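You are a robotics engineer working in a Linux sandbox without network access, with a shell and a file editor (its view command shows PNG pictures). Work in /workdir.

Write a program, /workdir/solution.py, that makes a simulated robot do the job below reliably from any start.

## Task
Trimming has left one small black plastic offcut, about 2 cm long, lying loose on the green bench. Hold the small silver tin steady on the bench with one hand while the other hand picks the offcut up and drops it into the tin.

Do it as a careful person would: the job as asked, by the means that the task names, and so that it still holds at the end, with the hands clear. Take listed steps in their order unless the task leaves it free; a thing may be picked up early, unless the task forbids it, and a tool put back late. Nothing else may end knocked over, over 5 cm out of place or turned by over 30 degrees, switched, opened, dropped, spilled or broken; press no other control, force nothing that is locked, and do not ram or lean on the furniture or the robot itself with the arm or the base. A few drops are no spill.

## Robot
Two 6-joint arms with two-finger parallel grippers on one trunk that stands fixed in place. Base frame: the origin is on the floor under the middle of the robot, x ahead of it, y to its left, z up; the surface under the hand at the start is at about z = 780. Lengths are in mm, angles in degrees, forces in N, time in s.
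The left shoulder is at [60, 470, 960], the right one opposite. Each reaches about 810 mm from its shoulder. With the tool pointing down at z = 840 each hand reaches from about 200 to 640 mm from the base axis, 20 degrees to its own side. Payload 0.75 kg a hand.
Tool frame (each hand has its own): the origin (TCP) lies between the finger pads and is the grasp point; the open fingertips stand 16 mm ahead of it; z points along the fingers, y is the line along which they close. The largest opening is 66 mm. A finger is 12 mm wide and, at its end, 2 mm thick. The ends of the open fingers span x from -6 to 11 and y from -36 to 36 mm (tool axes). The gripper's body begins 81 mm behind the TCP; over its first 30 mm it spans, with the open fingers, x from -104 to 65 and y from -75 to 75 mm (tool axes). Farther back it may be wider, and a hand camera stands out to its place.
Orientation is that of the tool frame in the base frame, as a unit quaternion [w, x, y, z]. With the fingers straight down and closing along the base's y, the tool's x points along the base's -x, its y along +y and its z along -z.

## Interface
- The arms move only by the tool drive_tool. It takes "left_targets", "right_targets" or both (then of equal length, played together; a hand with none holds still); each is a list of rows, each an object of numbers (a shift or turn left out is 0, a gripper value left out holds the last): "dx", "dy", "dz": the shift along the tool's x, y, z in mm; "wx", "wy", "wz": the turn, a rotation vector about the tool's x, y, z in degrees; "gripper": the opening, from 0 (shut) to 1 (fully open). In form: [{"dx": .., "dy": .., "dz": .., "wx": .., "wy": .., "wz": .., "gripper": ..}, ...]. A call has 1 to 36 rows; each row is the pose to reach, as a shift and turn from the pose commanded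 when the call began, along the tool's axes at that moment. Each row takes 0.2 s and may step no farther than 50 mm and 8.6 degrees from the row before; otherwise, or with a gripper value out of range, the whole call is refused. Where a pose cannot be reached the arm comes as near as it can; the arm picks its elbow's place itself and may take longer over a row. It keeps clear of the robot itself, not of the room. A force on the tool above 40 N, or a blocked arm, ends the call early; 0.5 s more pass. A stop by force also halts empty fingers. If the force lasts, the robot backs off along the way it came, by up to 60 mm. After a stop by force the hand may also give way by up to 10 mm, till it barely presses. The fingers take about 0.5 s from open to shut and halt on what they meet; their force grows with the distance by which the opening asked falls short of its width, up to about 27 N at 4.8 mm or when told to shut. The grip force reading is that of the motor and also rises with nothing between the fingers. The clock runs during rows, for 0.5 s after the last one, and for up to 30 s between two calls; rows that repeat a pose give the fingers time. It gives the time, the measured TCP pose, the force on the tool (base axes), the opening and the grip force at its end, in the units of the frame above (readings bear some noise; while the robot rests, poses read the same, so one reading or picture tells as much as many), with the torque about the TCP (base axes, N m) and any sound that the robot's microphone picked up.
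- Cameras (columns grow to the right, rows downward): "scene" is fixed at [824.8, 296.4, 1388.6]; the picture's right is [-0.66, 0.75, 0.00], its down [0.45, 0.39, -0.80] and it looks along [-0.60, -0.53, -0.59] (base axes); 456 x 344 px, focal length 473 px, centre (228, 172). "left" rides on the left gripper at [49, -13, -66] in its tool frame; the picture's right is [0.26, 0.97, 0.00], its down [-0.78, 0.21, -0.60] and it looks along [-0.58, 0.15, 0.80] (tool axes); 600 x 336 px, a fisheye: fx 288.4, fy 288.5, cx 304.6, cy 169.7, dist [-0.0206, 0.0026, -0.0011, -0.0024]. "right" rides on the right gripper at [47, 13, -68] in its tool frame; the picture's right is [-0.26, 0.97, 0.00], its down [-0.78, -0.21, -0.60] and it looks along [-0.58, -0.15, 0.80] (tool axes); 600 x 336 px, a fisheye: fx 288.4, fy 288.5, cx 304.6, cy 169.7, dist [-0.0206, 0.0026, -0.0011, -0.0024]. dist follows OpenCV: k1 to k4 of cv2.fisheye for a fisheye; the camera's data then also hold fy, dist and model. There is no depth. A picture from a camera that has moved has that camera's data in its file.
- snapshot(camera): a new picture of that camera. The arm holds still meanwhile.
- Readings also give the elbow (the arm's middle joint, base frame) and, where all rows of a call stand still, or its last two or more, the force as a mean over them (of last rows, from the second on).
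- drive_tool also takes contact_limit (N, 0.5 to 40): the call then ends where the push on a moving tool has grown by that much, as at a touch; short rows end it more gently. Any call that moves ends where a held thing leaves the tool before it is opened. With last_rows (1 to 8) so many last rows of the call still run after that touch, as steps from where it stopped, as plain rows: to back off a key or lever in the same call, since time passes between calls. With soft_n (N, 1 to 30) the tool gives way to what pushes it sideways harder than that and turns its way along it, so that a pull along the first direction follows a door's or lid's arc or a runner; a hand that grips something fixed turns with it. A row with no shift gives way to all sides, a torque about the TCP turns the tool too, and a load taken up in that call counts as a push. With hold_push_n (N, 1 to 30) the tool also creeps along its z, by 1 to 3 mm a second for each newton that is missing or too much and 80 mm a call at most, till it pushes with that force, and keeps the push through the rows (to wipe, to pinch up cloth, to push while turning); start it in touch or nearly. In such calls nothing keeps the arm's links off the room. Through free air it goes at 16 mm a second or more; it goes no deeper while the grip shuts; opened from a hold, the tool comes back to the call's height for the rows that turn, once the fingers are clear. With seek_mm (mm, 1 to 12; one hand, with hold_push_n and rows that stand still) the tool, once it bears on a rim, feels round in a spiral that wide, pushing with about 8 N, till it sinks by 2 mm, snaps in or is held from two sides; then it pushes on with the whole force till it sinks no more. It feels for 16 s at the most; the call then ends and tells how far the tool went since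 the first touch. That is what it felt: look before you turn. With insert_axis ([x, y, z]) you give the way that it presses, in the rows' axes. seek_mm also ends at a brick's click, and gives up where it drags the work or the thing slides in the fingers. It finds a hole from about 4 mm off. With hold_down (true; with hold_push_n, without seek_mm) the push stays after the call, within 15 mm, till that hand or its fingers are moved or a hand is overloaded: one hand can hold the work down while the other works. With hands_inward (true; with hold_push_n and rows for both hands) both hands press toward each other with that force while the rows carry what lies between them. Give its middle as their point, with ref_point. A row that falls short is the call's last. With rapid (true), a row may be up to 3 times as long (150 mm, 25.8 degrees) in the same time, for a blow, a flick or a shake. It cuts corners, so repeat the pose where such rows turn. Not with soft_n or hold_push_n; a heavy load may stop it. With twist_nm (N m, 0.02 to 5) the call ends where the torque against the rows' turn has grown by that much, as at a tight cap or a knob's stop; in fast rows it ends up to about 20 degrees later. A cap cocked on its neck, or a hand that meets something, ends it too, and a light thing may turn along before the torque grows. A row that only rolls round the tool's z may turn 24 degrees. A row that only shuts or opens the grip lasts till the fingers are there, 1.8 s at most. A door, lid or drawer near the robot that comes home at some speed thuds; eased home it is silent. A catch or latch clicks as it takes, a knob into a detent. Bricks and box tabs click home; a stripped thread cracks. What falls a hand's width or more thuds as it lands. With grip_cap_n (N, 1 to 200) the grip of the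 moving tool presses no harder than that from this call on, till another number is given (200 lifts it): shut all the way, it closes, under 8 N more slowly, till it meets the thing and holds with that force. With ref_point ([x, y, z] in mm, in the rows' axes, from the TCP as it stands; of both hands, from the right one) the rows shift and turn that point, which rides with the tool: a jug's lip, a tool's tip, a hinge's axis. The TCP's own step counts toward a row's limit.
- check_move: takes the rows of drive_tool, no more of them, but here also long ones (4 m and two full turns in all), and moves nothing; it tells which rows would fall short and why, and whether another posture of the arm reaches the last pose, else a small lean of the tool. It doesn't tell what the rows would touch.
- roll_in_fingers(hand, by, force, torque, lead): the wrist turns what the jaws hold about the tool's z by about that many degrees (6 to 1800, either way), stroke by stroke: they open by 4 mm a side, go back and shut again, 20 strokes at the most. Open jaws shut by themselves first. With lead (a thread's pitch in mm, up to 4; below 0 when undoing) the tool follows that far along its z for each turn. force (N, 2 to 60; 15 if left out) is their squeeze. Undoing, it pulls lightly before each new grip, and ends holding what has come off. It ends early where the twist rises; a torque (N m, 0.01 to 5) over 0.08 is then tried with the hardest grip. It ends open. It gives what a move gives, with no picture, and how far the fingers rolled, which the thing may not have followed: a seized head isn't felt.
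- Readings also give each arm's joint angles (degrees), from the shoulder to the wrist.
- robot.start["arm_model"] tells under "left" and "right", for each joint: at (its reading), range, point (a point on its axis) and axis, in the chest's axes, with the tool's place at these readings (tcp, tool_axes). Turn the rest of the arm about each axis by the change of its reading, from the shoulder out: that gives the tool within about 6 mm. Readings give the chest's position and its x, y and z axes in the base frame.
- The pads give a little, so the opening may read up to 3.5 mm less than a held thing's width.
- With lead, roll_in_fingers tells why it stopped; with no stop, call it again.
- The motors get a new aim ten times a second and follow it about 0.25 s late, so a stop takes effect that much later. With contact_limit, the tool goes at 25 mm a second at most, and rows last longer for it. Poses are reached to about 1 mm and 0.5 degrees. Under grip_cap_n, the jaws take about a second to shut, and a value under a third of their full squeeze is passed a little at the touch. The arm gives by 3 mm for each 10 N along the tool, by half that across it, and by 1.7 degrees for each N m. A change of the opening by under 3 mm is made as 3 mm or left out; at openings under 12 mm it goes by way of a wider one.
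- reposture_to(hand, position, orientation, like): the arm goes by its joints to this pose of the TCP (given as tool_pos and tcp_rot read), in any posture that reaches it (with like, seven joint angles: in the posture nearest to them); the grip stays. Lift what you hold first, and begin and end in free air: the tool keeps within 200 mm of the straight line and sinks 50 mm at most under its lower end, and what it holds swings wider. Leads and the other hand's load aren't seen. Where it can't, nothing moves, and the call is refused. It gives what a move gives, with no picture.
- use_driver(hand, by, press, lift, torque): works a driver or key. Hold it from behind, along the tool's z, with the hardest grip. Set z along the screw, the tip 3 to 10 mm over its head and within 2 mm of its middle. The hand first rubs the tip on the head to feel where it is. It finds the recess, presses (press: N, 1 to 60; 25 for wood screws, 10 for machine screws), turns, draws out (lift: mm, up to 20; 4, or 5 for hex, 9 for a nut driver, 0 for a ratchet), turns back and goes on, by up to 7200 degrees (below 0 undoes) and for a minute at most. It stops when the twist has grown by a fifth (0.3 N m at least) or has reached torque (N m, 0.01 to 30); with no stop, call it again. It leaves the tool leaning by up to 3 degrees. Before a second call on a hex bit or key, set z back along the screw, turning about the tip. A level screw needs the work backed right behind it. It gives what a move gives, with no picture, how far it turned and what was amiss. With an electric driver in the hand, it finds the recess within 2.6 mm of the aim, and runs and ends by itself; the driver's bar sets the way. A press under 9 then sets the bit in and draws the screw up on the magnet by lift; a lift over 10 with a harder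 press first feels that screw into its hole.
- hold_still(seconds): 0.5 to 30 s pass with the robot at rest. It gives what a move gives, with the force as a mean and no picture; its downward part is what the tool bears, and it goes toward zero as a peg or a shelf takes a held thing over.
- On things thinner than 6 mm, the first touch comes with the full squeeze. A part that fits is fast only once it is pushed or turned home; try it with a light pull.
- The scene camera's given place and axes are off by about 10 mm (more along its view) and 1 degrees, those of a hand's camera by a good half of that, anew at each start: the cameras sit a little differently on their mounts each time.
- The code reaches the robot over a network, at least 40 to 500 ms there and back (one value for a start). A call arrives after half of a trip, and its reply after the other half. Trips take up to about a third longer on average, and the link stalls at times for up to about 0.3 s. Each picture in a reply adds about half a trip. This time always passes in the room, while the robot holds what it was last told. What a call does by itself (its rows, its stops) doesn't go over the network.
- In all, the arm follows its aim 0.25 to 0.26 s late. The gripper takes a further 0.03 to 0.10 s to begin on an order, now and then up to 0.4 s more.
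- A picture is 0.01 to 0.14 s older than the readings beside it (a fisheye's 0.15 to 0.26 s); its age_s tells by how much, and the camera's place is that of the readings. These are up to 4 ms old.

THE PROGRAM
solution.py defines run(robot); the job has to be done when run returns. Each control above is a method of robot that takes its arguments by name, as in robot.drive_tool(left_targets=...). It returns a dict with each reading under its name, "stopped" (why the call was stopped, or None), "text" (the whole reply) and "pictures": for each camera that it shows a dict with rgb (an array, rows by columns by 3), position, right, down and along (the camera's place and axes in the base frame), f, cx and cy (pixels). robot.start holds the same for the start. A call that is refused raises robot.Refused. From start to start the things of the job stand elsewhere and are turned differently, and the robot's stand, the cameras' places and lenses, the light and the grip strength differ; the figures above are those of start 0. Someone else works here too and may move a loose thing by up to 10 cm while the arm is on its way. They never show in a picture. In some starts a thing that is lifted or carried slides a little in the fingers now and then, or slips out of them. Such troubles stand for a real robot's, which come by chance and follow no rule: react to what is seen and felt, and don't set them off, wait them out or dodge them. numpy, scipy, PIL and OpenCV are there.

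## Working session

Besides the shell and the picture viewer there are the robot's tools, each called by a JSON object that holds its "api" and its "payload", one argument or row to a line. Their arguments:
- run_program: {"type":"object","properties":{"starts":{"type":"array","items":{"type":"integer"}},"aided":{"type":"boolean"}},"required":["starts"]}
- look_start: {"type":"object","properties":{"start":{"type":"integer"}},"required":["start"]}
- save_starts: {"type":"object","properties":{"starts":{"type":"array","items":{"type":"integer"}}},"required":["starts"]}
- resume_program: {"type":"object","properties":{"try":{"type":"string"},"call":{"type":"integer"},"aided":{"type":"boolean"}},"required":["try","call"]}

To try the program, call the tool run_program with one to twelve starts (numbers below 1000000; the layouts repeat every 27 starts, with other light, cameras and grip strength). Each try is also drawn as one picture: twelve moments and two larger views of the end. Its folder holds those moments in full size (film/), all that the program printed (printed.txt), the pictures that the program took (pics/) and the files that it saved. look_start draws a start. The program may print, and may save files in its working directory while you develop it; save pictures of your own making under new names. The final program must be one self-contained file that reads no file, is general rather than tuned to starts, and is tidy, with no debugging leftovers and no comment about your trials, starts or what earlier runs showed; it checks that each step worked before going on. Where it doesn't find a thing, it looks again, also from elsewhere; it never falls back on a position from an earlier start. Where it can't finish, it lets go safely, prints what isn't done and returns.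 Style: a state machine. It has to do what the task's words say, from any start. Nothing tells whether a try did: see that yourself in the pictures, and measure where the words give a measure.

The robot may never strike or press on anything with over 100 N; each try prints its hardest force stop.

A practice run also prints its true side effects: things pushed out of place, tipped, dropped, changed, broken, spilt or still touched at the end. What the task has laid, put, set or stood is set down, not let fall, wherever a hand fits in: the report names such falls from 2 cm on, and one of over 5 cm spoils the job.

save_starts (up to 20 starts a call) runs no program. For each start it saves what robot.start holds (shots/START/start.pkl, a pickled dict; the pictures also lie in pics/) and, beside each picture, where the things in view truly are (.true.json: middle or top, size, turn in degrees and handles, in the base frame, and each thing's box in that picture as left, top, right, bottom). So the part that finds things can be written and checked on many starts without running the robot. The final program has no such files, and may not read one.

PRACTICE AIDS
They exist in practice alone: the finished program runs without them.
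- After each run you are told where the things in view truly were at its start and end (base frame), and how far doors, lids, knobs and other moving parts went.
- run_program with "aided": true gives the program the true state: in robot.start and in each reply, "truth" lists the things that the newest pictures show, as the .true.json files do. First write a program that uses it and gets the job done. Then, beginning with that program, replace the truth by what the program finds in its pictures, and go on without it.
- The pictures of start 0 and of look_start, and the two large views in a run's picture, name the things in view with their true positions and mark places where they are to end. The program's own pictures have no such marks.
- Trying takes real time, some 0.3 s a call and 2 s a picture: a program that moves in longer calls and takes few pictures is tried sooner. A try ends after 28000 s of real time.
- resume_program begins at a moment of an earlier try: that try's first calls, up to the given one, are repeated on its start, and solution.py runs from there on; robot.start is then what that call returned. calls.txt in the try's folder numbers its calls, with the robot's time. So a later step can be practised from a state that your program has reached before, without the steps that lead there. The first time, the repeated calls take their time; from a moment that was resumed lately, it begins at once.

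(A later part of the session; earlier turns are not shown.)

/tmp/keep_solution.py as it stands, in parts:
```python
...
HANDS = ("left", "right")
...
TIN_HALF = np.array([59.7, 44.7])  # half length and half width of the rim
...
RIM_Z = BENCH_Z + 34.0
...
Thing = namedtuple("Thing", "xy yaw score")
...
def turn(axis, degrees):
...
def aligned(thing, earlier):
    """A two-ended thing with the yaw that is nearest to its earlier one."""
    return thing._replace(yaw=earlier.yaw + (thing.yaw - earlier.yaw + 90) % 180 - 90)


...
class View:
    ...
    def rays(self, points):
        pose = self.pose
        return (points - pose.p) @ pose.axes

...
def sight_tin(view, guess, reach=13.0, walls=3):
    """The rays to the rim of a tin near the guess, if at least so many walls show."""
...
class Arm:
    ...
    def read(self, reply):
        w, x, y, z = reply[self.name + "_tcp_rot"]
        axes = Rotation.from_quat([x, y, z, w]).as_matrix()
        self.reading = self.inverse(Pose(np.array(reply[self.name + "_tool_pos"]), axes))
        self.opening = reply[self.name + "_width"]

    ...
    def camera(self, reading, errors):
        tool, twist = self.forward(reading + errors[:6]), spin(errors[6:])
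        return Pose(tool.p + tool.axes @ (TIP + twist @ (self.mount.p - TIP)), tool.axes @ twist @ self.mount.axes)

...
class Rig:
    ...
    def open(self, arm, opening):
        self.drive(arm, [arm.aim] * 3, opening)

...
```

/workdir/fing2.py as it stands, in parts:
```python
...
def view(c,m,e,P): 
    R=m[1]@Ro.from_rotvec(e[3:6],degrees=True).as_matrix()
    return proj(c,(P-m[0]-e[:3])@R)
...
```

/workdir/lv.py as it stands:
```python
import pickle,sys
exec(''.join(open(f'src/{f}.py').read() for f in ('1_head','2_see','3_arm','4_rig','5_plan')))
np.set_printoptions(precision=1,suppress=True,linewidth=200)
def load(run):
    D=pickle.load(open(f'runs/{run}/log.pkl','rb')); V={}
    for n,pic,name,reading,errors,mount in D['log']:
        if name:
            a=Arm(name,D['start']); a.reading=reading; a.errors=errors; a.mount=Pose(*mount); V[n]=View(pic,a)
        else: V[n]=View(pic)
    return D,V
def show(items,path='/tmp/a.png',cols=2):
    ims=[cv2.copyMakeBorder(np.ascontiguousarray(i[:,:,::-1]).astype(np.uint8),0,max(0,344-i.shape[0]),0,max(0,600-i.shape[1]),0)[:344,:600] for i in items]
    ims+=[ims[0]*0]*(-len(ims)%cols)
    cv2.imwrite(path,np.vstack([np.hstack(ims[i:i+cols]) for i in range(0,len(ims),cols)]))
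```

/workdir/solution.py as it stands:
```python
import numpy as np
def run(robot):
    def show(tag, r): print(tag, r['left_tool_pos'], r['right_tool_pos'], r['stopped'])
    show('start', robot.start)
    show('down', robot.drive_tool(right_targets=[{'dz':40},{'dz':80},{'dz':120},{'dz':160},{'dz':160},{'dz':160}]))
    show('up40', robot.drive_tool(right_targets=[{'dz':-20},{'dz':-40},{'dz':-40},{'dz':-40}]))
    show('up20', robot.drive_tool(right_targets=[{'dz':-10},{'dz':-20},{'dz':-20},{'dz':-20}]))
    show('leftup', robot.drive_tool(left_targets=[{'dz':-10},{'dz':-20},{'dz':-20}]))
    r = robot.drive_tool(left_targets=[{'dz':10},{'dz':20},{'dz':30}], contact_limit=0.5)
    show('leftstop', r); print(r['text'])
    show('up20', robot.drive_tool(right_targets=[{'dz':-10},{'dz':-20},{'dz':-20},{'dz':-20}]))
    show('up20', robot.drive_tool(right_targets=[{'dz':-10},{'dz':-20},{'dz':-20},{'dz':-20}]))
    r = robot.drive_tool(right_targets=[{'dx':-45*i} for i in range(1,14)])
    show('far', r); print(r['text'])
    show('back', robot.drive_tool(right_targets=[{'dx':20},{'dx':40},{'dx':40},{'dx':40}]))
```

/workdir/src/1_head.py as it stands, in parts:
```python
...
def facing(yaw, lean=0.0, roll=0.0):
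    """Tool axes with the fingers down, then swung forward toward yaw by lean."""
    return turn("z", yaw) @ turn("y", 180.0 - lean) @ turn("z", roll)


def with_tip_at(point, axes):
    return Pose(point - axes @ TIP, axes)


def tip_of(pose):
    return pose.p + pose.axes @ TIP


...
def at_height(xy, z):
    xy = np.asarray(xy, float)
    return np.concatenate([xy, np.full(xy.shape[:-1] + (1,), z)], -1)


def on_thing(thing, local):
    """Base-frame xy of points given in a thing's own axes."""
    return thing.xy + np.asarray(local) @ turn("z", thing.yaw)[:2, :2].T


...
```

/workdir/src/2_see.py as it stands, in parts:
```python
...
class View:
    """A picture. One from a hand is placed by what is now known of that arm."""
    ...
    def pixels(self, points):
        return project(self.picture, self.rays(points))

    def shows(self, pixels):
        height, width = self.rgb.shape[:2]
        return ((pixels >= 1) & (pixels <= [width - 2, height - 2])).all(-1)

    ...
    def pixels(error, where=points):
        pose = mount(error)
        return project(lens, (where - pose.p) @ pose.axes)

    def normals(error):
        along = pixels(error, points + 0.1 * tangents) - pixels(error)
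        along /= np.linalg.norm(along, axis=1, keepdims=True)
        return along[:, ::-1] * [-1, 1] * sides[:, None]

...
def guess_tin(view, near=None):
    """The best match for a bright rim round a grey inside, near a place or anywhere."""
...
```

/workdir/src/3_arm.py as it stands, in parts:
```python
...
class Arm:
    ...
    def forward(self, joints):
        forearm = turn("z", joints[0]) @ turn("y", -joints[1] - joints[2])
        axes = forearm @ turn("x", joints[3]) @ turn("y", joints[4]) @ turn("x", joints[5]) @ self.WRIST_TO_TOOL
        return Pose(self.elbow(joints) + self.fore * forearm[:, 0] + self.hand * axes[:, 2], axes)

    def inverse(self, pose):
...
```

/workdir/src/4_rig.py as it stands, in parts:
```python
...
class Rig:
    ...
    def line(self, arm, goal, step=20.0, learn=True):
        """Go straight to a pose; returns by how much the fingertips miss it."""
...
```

{"api": "run_program", "payload": {
  "starts": [5]
}}

```text
start 5: the program ran to its end; ended at 14 s after 9 calls; force stops 0; side effects: none; picture: runs/011_start5/film.png
truly, at the start (base frame, mm): offcut tin middle [437.0, 87.0, 797.0], turned -36.0 degrees; plastic offcut middle [386.0, -68.0, 783.0], turned 90.0 degrees; black nipper handle middle [606.0, 75.0, 785.0], turned to 20.0 degrees (shut 0.0, open 20.0); sprue nippers middle [613.0, 33.0, 785.0], turned 6.0 degrees; plastic frame middle [605.0, -193.0, 798.0], turned -94.0 degrees
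truly, at the end (base frame, mm): offcut tin middle [437.0, 87.0, 797.0], turned -36.0 degrees; plastic offcut middle [386.0, -68.0, 783.0], turned 90.0 degrees; plastic frame middle [605.0, -193.0, 798.0], turned -94.0 degrees
truly, parts that move: black nipper handle turns from 0 (shut) to 20 (open) degrees: 20 at the start, 20 to 20 on the way, 20 at the end
start [393.4, 237.4, 1036.0] [280.9, -73.5, 1073.4] None
down [393.0, 237.1, 1036.0] [280.2, -73.0, 920.2] None
up40 [393.0, 237.1, 1036.0] [279.0, -75.2, 940.1] None
up20 [393.0, 237.1, 1036.0] [279.4, -75.5, 958.5] None
leftup [392.6, 237.5, 1052.3] [279.4, -75.5, 958.6] None
leftstop [392.8, 237.4, 1052.4] [279.4, -75.4, 958.5] stopped in row 1 (left hand): the force on the tool changed by as much as was asked; the commanded pose now lies on the row's line, as far along as the tool got
t: 7.5
left_tool_pos: [392.8, 237.4, 1052.4]
left_tcp_rot: [-0.006, 0.001, 1.0, 0.003]
left_force: [4.1, -3.5, 4.2]
left_ft_torque: [0.14, 0.35, 0.02]
left_width: 65.9
left_finger_force: 0.0
left_joint angles: [34.9, 9.6, 0.0, 79.1, 0.1, 92.1, 34.8]
left_elbow: [149.0, 408.0, 1246.1]
right_tool_pos: [279.4, -75.4, 958.5]
right_tcp_rot: [-0.009, 0.0, 1.0, -0.018]
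right_force: [3.3, 6.9, 2.4]
right_ft_torque: [-0.44, 0.15, 0.03]
right_width: 65.9
right_finger_force: 0.0
right_joint angles: [60.9, 21.5, 0.0, 79.8, 0.0, 81.0, 60.8]
right_elbow: [139.9, -325.2, 1217.0]
left joints allow a turn about the tool's z of: [210.0, -140.0]
chest position: [-0.1, 0.1, 960.0]
chest axes: [[1.0, 0.0, 0.0], [0.0, 1.0, 0.0], [0.0, 0.0, 1.0]]
stopped in row 1 (left hand): the force on the tool changed by as much as was asked; the commanded pose now lies on the row's line, as far along as the tool got
up20 [392.8, 237.4, 1052.4] [278.8, -76.4, 969.5] None
up20 [392.8, 237.4, 1052.4] [279.7, -74.9, 987.9] None
far [392.8, 237.5, 1052.4] [440.6, -72.7, 999.0] None
t: 12.4
left_tool_pos: [392.8, 237.5, 1052.4]
left_tcp_rot: [-0.006, 0.001, 1.0, 0.003]
left_force: [3.9, -1.8, 2.6]
left_ft_torque: [0.15, 0.33, -0.03]
left_width: 65.9
left_finger_force: 0.0
left_joint angles: [34.9, 9.6, 0.0, 79.1, 0.1, 92.1, 34.8]
left_elbow: [149.0, 408.0, 1246.1]
right_tool_pos: [440.6, -72.7, 999.0]
right_tcp_rot: [-0.01, -0.001, 1.0, -0.012]
right_force: [-9.9, -9.0, -2.2]
right_ft_torque: [0.33, -0.21, 0.0]
right_width: 65.9
right_finger_force: 0.0
right_joint angles: [46.3, 53.6, 0.0, 15.3, -0.1, 113.0, 46.1]
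right_elbow: [251.0, -269.9, 1089.8]
right hand out of reach, approached as far as the arm can: row 4 (row 4: the arm is stretched; short by 17.0 mm and 0.0 degrees)
right joints allow a turn about the tool's z of: [130.0, -220.0]
chest position: [-0.1, 0.1, 960.0]
chest axes: [[1.0, 0.0, 0.0], [0.0, 1.0, 0.0], [0.0, 0.0, 1.0]]
back [392.8, 237.5, 1052.4] [403.1, -72.9, 979.9] None
```

```bash
cd /workdir && cp /tmp/keep_solution.py solution.py && cat > tcal.py <<'E'
exec(open('lv.py').read())
import re,glob,os
np.set_printoptions(precision=1,suppress=True,linewidth=220)
def sightings_of(run):
    D,V=load(run); out=[]
    for l in open(f'runs/{run}/printed.txt'):
        m=re.match(r'\s+sighting (\d+) (True|False) guess \S+ walls \S+ \[\s*(\S+)\s+(\S+?)\s*\] (\S+) misfit \S+ truth \[(\S+), (\S+), \S+\] (\S+)',l)
        if m:
            n=int(m[1]); g=Thing(np.array([float(m[3]),float(m[4])]),float(m[5]),1)
            t=aligned(Thing(np.array([float(m[6]),float(m[7])]),float(m[8])+90,1),g)
            out.append((n,V[n],g,t,m[2]=='True'))
    return D,out
def runs(*pre): return [os.path.basename(p) for x in pre for p in sorted(glob.glob(f'runs/{x}*')) if os.path.exists(p+'/log.pkl')]
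if __name__=='__main__':
  E=[]
  for run in runs('009','010'):
    D,S=sightings_of(run)
    for name in HANDS:
        ss=[(sight_tin(v,g,6.0,3),t) for n,v,g,t,ok in S if ok and v.arm.name==name and not(run=='010_start3' and n==21)]
        ss=[(s,t) for s,t in ss if s]
        def res(e):
            r=[]
            for s,t in ss:
                c=s.view.arm.camera(s.view.reading,e); rays=s.rays@c.axes.T
                xy=c.p[:2]+rays[:,:2]*(RIM_Z-c.p[2])/rays[:,2:]
                loc=(xy-t.xy)@turn('z',t.yaw)[:2,:2]-s.normals*TIN_HALF
                r+=list((loc*s.normals).sum(1)/0.7)
            return np.r_[r,e/np.array([3,3,3,5,5,5,.4,.4,.4])]
        f=least_squares(res,np.zeros(9),loss='soft_l1'); E.append(f.x)
        print(run,name,len(ss),f.x,'rms %.2f'%(0.7*np.sqrt(np.mean(f.fun[:-9]**2))))
  print(np.std(E,0).round(2).tolist(),np.abs(E).max(0))
E
python tcal.py
```

```text
009_start0 left 10 [-0.7  0.8 -1.3  0.6 -2.4  0.4  0.3  0.3 -0. ] rms 0.66
009_start0 right 3 [-0.8  0.2 -0.8  0.8  0.7  1.3 -0.  -0.4  0. ] rms 1.26
009_start10 left 5 [ 0.8  0.8 -1.1 -2.7 -0.9  2.  -0.1 -0.2  0. ] rms 0.57
009_start10 right 5 [ 1.5  0.4 -0.2 -2.6 -1.4 -2.  -0.3  0.3 -0. ] rms 2.09
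009_start13 left 5 [-1.4 -0.3 -0.   2.8 -1.4  4.   0.3  0.1  0. ] rms 0.29
009_start13 right 3 [-0.1  0.   1.   0.9  0.8  3.1 -0.3  0.4  0. ] rms 0.50
009_start20 left 6 [ 0.7  0.3 -0.3 -1.9  0.3  1.   0.1  0.   0. ] rms 1.45
009_start20 right 2 [-0.4 -1.1  2.1  0.3  2.5 -0.3 -0.2 -0.  -0. ] rms 0.10
009_start23 left 5 [-0.6 -0.  -0.3  1.2 -0.9 -0.5  0.1 -0.3 -0. ] rms 1.31
009_start23 right 3 [-0.3 -0.6  1.1  0.4  1.4  0.8  0.2 -0.1  0. ] rms 0.22
009_start4 left 3 [-1.7  0.2 -0.2  2.4 -1.9 -1.2  0.  -0.  -0. ] rms 0.59
009_start4 right 4 [ 0.3  2.7 -4.2  1.  -2.9  1.7  0.4  1.5  0. ] rms 3.43
010_start1 left 5 [-0.1 -0.3  0.4  1.4  1.  -0.3 -0.1 -0.1 -0. ] rms 0.64
010_start1 right 2 [ 0.8 -0.8  0.7 -2.6  0.6  0.6  0.3 -0.2  0. ] rms 0.18
010_start11 left 6 [-1.6 -0.5  0.5  3.6 -0.5  2.  -0.1 -0.2  0. ] rms 0.31
010_start11 right 3 [ 0.8 -0.7  2.1 -1.3  2.3 -0.9  0.3  0.5 -0. ] rms 1.43
010_start12 left 5 [-0.5 -0.7  1.1  1.9  1.3  0.2 -0.2 -0.  -0. ] rms 0.33
010_start12 right 3 [-0.1  0.3 -0.4  0.7 -0.6  3.   0.1 -0.3  0. ] rms 0.17
010_start14 left 5 [ 0.5  0.1 -0.4 -0.5  0.5 -1.7 -0.1 -0.4 -0. ] rms 3.12
010_start14 right 3 [ 0.2  1.5 -3.7 -0.3 -3.5  0.7 -0.1 -0.7  0. ] rms 0.82
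010_start15 left 5 [-0.7  0.1 -0.   1.4 -1.   2.8 -0.1  0.2  0. ] rms 1.78
010_start15 right 2 [-0.1  1.5 -1.5  2.5 -2.6 -0.6 -0.2  0.2 -0. ] rms 0.23
010_start17 left 6 [ 1.   1.3 -1.  -4.5 -1.2  1.4 -0.3  0.  -0. ] rms 1.07
010_start17 right 3 [-2.2  1.8 -4.5  3.7 -3.8 -5.5 -0.6  0.  -0. ] rms 2.12
010_start2 left 5 [-0.4 -0.3  0.7  0.4  0.4  1.4  0.2  0.3  0. ] rms 1.37
010_start2 right 3 [-0.6  0.  -0.5  1.5 -0.1  0.4  0.1 -0.2  0. ] rms 1.06
010_start3 left 5 [ 1.1  0.5 -0.4 -3.6 -0.4  3.9 -0.2  0.  -0. ] rms 0.63
010_start3 right 3 [-0.6 -0.2 -0.2  0.8  0.2 -1.5  0.1 -0.6  0. ] rms 0.70
010_start6 left 3 [-0.6  0.5 -0.7  1.2 -1.3  0.   0.1  0.1 -0. ] rms 0.26
010_start6 right 3 [-0.6  0.9 -1.2  2.3 -1.6 -2.8 -0.1 -0.3 -0. ] rms 0.14
010_start7 left 5 [ 1.6  0.8 -0.3 -3.6  1.5 -3.6 -0.1  0.1 -0. ] rms 0.36
010_start7 right 2 [ 0.1 -1.9  2.4 -2.5  2.9 -0.4  0.7 -0.6  0. ] rms 0.31
010_start8 left 4 [-1.2 -0.9  0.9  3.9  0.6 -1.7 -0.  -0.5 -0. ] rms 0.57
010_start8 right 3 [-0.3  0.8 -1.6  0.3 -0.2  1.3  0.3 -0.4  0. ] rms 1.25
010_start9 left 6 [-0.1  0.2 -0.2 -0.1 -0.3 -2.3 -0.4 -0.3 -0. ] rms 1.12
010_start9 right 2 [-0.   0.3 -0.6  0.6 -1.  -0.4  0.1 -0.  -0. ] rms 0.13
[0.85, 0.87, 1.49, 2.11, 1.58, 2.04, 0.25, 0.38, 0.01] [2.2 2.7 4.5 4.5 3.8 5.5 0.7 1.5 0. ]
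```

```bash
cd /workdir && cat > tcal2.py <<'E'
exec(open('tcal.py').read().split("if __name__")[0])
from multiprocessing import Pool
def replay(run):
    """sightings with final mounts, traced near the truth"""
    D,S=sightings_of(run); _,V=load(run)
    arms={n:Arm(n,D['start']) for n in HANDS}
    for n in sorted(V):
        if V[n].arm: arms[V[n].arm.name].mount=V[n].arm.mount
    out=[]
    for n,v,g,t,ok in S:
        if run=='010_start3' and n==21: continue
        arm=arms[v.arm.name]; arm.reading=v.reading; arm.errors=np.zeros(9)
        w=View(v.picture,arm); gg=guess_tin(w,t.xy)
        if gg.score<0.75: continue
        s=sight_tin(w,aligned(gg,t))
        if s: out.append((n,s,t))
    return arms,out
def fit(run):
    arms,out=replay(run); R=[]
    for name,arm in arms.items():
        ss=[(s,t) for n,s,t in out if s.view.arm is arm]
        def res(e):
            r=[]
            for s,t in ss:
                c=arm.camera(s.view.reading,e); rays=s.rays@c.axes.T
                xy=c.p[:2]+rays[:,:2]*(RIM_Z-c.p[2])/rays[:,2:]
                loc=(xy-t.xy)@turn('z',t.yaw)[:2,:2]-s.normals*TIN_HALF
                r+=list((loc*s.normals).sum(1)/0.7)
            return np.r_[r,e/np.array([3,3,3,5,5,5,.4,.4,.4])]
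        f=least_squares(res,np.zeros(9),loss='soft_l1')
        q=arm.inverse(with_tip_at(at_height(ss[0][1].xy,800),facing(0)))
        R.append((run,name,len(ss),f.x,0.7*np.sqrt(np.mean(f.fun[:-9]**2)),tip_of(arm.forward(q+f.x[:6]))-tip_of(arm.forward(q))))
    return R
if __name__=='__main__':
    with Pool(8) as p: R=sum(p.map(fit,runs('009','010')),[])
    for r in R: print(*r[:4],'rms %.2f'%r[4],r[5])
    E=np.array([r[3] for r in R]); print(np.std(E,0).round(2).tolist(),np.abs(E).max(0)); print(np.corrcoef(E[:,:6].T)); print(np.std([r[5] for r in R],0))
E
nproc; time python tcal2.py
```

```text
2
009_start0 left 9 [-0.6  0.3 -0.4  0.5 -1.7  0.4  0.2  0.  -0. ] rms 0.58 [-0.3 -7.2  1.2]
009_start0 right 3 [-0.8 -0.3  0.5  0.8  2.1  1.5 -0.1 -0.2  0. ] rms 0.32 [-0.6 -7.6 -0.5]
009_start10 left 4 [ 0.8  0.7 -0.8 -2.7 -0.7  2.1 -0.1 -0.3  0. ] rms 0.33 [-0.8 -2.3  3.4]
009_start10 right 5 [ 1.7 -0.1  0.  -3.  -1.4 -1.4 -0.2 -0.3 -0. ] rms 0.46 [ 0.5  6.9 -0.3]
009_start13 left 5 [-1.4 -0.3  0.   2.8 -1.4  4.1  0.3  0.1  0. ] rms 0.31 [-0.3 -5.  -2.7]
009_start13 right 3 [ 0.1  0.5 -0.3  0.4 -0.7  3.5 -0.2  0.   0. ] rms 0.40 [-1.3  3.8  3.3]
009_start20 left 4 [ 0.9 -0.1  0.2 -2.1  0.7  1.5  0.  -0.2  0. ] rms 0.30 [-1.2  1.6  0.6]
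009_start20 right 3 [-0.  -1.1  2.4 -0.8  2.8  1.  -0.1  0.  -0. ] rms 0.28 [-0.8 -6.9  0.4]
009_start23 left 4 [-0.5  0.  -0.3  1.1 -0.8 -0.6  0.2 -0.2  0. ] rms 0.18 [-0.1 -1.8 -1.3]
009_start23 right 3 [-0.3 -0.2 -0.   0.4  0.2  0.6  0.2 -0.3  0. ] rms 0.15 [ 0.6 -2.  -1.7]
009_start4 left 4 [-1.7  0.4 -0.4  2.3 -2.1 -1.1 -0.2 -0.  -0. ] rms 0.71 [ 1.  -9.1  1.5]
009_start4 right 3 [ 0.5  0.3 -0.4 -0.1 -1.3  3.1 -0.4 -0.1 -0. ] rms 0.46 [-2.6  6.8  1.1]
010_start1 left 4 [-0.3 -0.3  0.3  1.7  0.9 -0.7 -0.2 -0.1 -0. ] rms 0.41 [ 1.1  3.4 -0.8]
010_start1 right 3 [ 0.6 -0.6  0.2 -2.2  0.   0.1  0.2 -0.3  0. ] rms 0.26 [ 1.7 -1.9 -4.8]
010_start11 left 7 [-1.7 -0.6  0.6  3.7 -0.4  1.9 -0.1 -0.2  0. ] rms 0.36 [ 0.6 -4.1 -1.8]
010_start11 right 3 [-0.2  0.1 -0.2  0.6 -0.2 -2.7  0.1 -0.2 -0. ] rms 0.16 [ 0.2  0.3 -0.2]
010_start12 left 5 [-0.7 -0.8  1.1  2.3  1.3 -0.1 -0.2 -0.2 -0. ] rms 0.42 [-1.4  3.4 -2.6]
010_start12 right 4 [-0.1  0.2 -0.3  0.8 -0.5  2.9  0.1 -0.3  0. ] rms 0.20 [-0.5  1.9  0.4]
010_start14 left 4 [ 0.6 -0.  -0.  -0.5  1.  -1.8 -0.1 -0.2 -0. ] rms 0.45 [ 0.1  5.3 -0.3]
010_start14 right 3 [ 0.  -0.1  0.4  0.   0.6  0.2 -0.2  0.  -0. ] rms 0.11 [-1.2 -0.8  0.9]
010_start15 left 5 [-0.8  0.4 -1.1  1.5 -2.3  3.1 -0.3  0.  -0. ] rms 0.27 [ 1.2 -6.1 -1.3]
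010_start15 right 3 [ 0.1  1.3 -1.1  2.1 -2.2 -0.1 -0.1  0.2 -0. ] rms 0.24 [-3.4  9.4  7.3]
010_start17 left 6 [ 1.1  1.2 -0.9 -4.5 -1.1  1.7 -0.3 -0.  -0. ] rms 0.75 [-3.3 -4.7  5.5]
010_start17 right 3 [ 0.4 -0.4  0.2 -1.6  0.   0.5 -0.1 -0.1  0. ] rms 0.20 [ 1.  -0.9 -3.1]
010_start2 left 4 [-0.3 -0.3  0.5  0.1  0.1  1.9  0.1  0.   0. ] rms 0.16 [-1.1 -2.7 -0.4]
010_start2 right 3 [-0.8  0.1 -0.4  1.9  0.1 -0.2  0.1 -0.1  0. ] rms 0.21 [-0.3 -2.2 -0.9]
010_start3 left 5 [ 1.1  0.6 -0.5 -3.6 -0.5  4.  -0.2  0.2  0. ] rms 0.49 [-1.4 -1.9  3.7]
010_start3 right 3 [-0.2 -0.5  0.7  0.   1.2 -0.7  0.2 -0.4 -0. ] rms 0.19 [ 0.4 -4.3 -1. ]
010_start6 left 3 [-0.6  0.3 -0.8  1.2 -1.7  0.2 -0.  -0.2 -0. ] rms 0.22 [ 1.2 -4.8 -0.8]
010_start6 right 4 [-0.6  0.8 -1.2  2.2 -1.6 -2.7 -0.1 -0.3 -0. ] rms 0.18 [0.  3.  2.2]
010_start7 left 5 [ 1.5  0.4  0.2 -3.5  1.9 -3.8 -0.1 -0.1 -0. ] rms 0.30 [-0.3  5.3  5.9]
010_start7 right 3 [ 1.3 -1.3  1.3 -4.7  1.6  2.1  0.3 -0.5  0. ] rms 0.24 [ 3.6 -2.9 -4.4]
010_start8 left 5 [-1.2 -0.7  0.6  3.9  0.2 -1.8 -0.  -0.4  0. ] rms 0.88 [ 2.6  1.  -3.6]
010_start8 right 3 [-1.5 -0.  -0.   2.8  1.4 -1.8  0.1 -0.4 -0. ] rms 0.20 [ 0.9 -6.7  0.3]
010_start9 left 7 [ 0.1 -0.1  0.1 -0.2 -0.1 -2.2 -0.3 -0.4 -0.1] rms 13.94 [ 0.2 -0.9 -0.4]
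010_start9 right 3 [-0.2  0.4 -0.8  0.9 -1.2 -0.8  0.1 -0.1 -0. ] rms 0.18 [-0.3  2.7  0. ]
[0.86, 0.57, 0.72, 2.2, 1.28, 1.98, 0.19, 0.17, 0.02] [1.7 1.3 2.4 4.7 2.8 4.1 0.4 0.5 0.1]
[[ 1.   0.2  0.  -0.9  0.1  0. ]
 [ 0.2  1.  -0.9 -0.1 -0.7  0. ]
 [ 0.  -0.9  1.  -0.1  0.8 -0. ]
 [-0.9 -0.1 -0.1  1.  -0.2 -0.1]
 [ 0.1 -0.7  0.8 -0.2  1.  -0.2]
 [ 0.   0.  -0.  -0.1 -0.2  1. ]]
[1.4 4.5 2.7]
real	0m30.295s
user	0m58.787s
sys	0m1.225s
```

```bash
cd /workdir && grep -E 'sighting|^[a-z_]+: ' runs/010_start9/printed.txt | cut -c1-200; cat > tcol.py <<'E'
exec(open('tcal.py').read().split("if __name__")[0])
img=np.full((520,1040,3),255,np.uint8)
for run in runs('009','010'):
    D,S=sightings_of(run); _,V=load(run)
    br={n:np.max([v.rgb.max(2) for v in V.values() if v.arm and v.arm.name==n][:5]+[D['start']['pictures'][n]['rgb'].max(2)],0) for n in HANDS}
    for n,v,g,t,ok in S:
        if not ok: continue
        s=sight_tin(v,g,13.0,2)
        if s is None: continue
        mask=cv2.erode((br[v.arm.name]<95).astype(np.uint8),np.ones((7,7)))
        free=cv2.erode((br[v.arm.name]>=95).astype(np.uint8),np.ones((7,7)))
        c=v.pose; r=s.rays@c.axes.T; P=c.p+r*(RIM_Z-c.p[2])/r[:,2:]
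        for i in range(0,len(P),2):
            nn=at_height(on_thing(g,s.normals[i])-g.xy,0)
            pts=np.linspace(P[i],P[i+1],12)+2*nn; px=v.pixels(pts)
            for p in px[v.shows(px)]:
                if free[int(p[1]),int(p[0])]:
                    col=v.rgb[int(p[1]),int(p[0])]; cv2.circle(img,(int(col[0]*2),int(col[1]*2)),1,(0,160,0),-1)
        ys,xs=np.nonzero(mask[80:200,100:500]); k=np.random.choice(len(ys),40)
        for y,x in zip(ys[k]+80,xs[k]+100):
            col=v.rgb[y,x]; cv2.circle(img,(520+int(col[0]*2),int(col[1]*2)),1,(0,0,200),-1)
for k in range(0,256,50):
    cv2.line(img,(0,2*k),(1040,2*k),(180,180,180)); cv2.line(img,(2*k,0),(2*k,520),(180,180,180)); cv2.line(img,(520+2*k,0),(520+2*k,520),(180,180,180))
cv2.imwrite('/tmp/a.png',img)
E
python tcol.py
```

```text
   sighting 3 True guess 1.00 walls 4 [339.5  48.7] 78.3 misfit 0.1 truth [343.0, 48.0, 797.0] 170.0 [-0.   0.   0.   0.1  0.   0.  -0.   0.   0. ] mount 1.00
   sighting 5 True guess 1.00 walls 4 [346.   48.1] 81.0 misfit 0.6 truth [343.0, 48.0, 797.0] 170.0 [-0.  -0.   0.   0.3 -0.6 -2.9 -0.2  0.  -0.1] mount 1.00
   sighting 8 True guess 1.00 walls 4 [341.   51.3] 80.7 misfit 0.5 truth [343.0, 48.0, 797.0] 170.0 [-0.   0.6 -0.7 -0.1 -0.2 -2.3 -0.4 -0.2 -0.1] mount 1.00
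   sighting 11 True guess 0.99 walls 4 [339.6  49.8] 80.4 misfit 0.4 truth [343.0, 48.0, 797.0] 170.0 [ 0.5 -0.1  0.1  0.5 -0.7 -0.6  0.  -0.  -0. ] mount 1.00
   sighting 13 True guess 0.99 walls 4 [341.   50.8] 80.7 misfit 0.5 truth [343.0, 48.0, 797.0] 170.0 [ 0.2  0.2 -0.6  0.8 -1.3 -1.2  0.1 -0.2 -0. ] mount 1.00
   sighting 16 True guess 0.96 walls 4 [340.6  50.1] 80.8 misfit 0.5 truth [343.0, 48.0, 797.0] 170.0 [ 0.1  0.3 -0.6  0.9 -1.2 -1.2  0.2 -0.1 -0. ] mount 1.00
   sighting 21 False guess 0.53 walls - [340.6  50.1] 80.8 misfit 0.5 truth [364.0, 106.0, 797.0] 171.0 [-0.1  0.5 -0.6 -0.2 -0.2 -2.5 -0.3 -0.2 -0.1] mount 1.00
hold_tin: the tin is no longer where it was
   sighting 25 True guess 0.94 walls 4 [369.9 126.4] 80.9 misfit 0.5 truth [371.0, 125.0, 797.0] 171.0 [-0.1  0.2 -0.2 -0.1 -0.1 -2.4 -0.4 -0.3 -0.1] mount 1.00
   sighting 31 True guess 0.46 walls 4 [371.  125.2] 80.9 misfit 1.0 truth [371.0, 125.0, 797.0] 171.0 [-0.   0.2 -0.3 -0.1 -0.4 -2.3 -0.4 -0.3 -0.1] mount 1.00
   sighting 53 True guess 0.94 walls 4 [370.9 125.4] 80.8 misfit 0.6 truth [370.0, 125.0, 797.0] 171.0 [-0.   0.2 -0.3 -0.1 -0.4 -2.2 -0.4 -0.3 -0.1] mount 1.00Traceback (most recent call last):
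  File "/workdir/tcol.py", line 19, in <module>
    ys,xs=np.nonzero(mask[80:200,100:500]); k=np.random.choice(len(ys),40)
                                              ~~~~~~~~~~~~~~~~^^^^^^^^^^^^
  File "numpy/random/mtrand.pyx", line 964, in numpy.random.mtrand.RandomState.choice
ValueError: a must be greater than 0 unless no samples are taken
```

View /tmp/a.png

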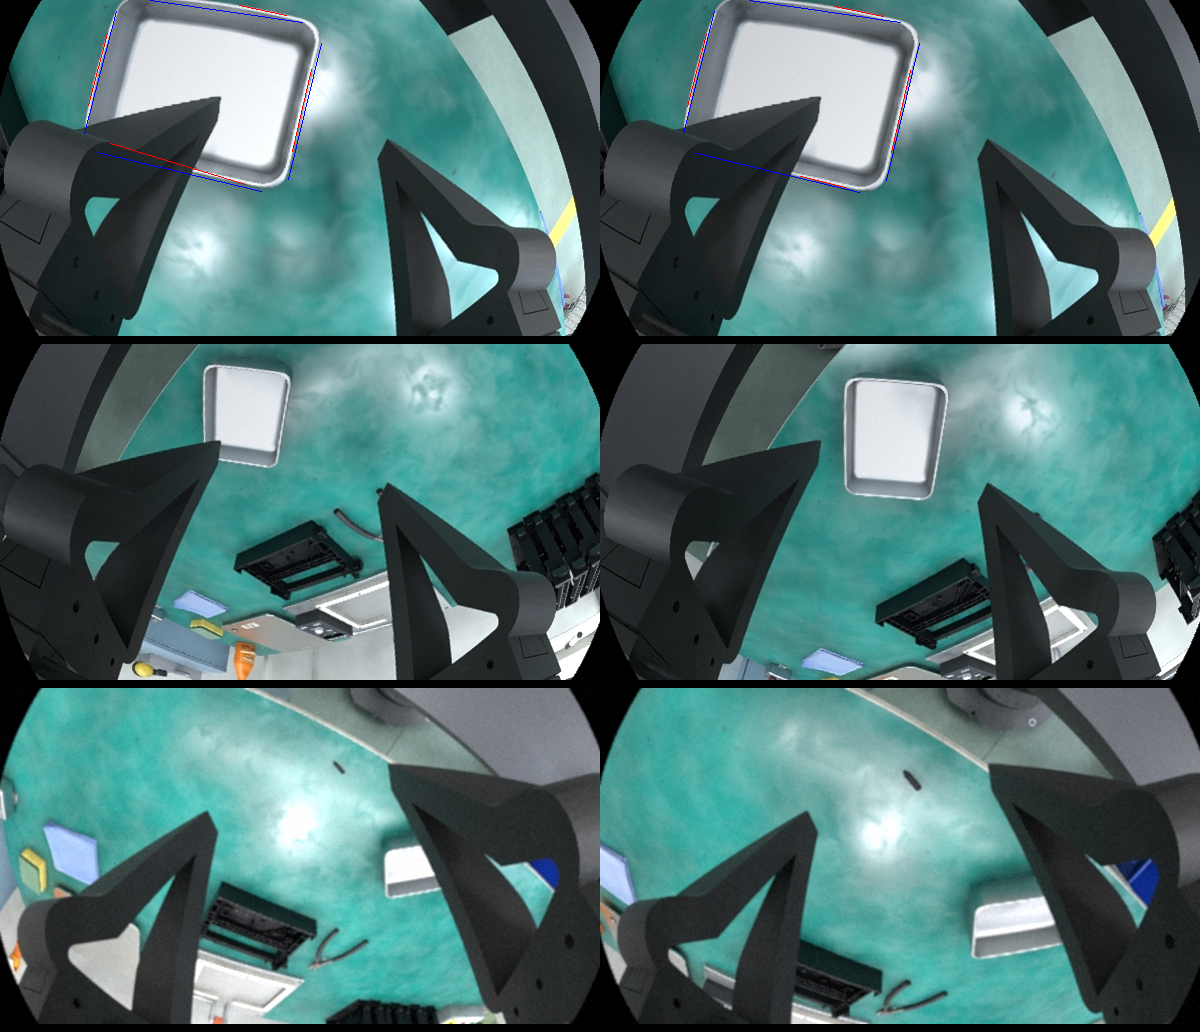

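```bash
cd /workdir && sed -i 's/==n\]\[:5\]/==n][:3]/' tcol.py && python tcol.py
```

```text
(no output)
```

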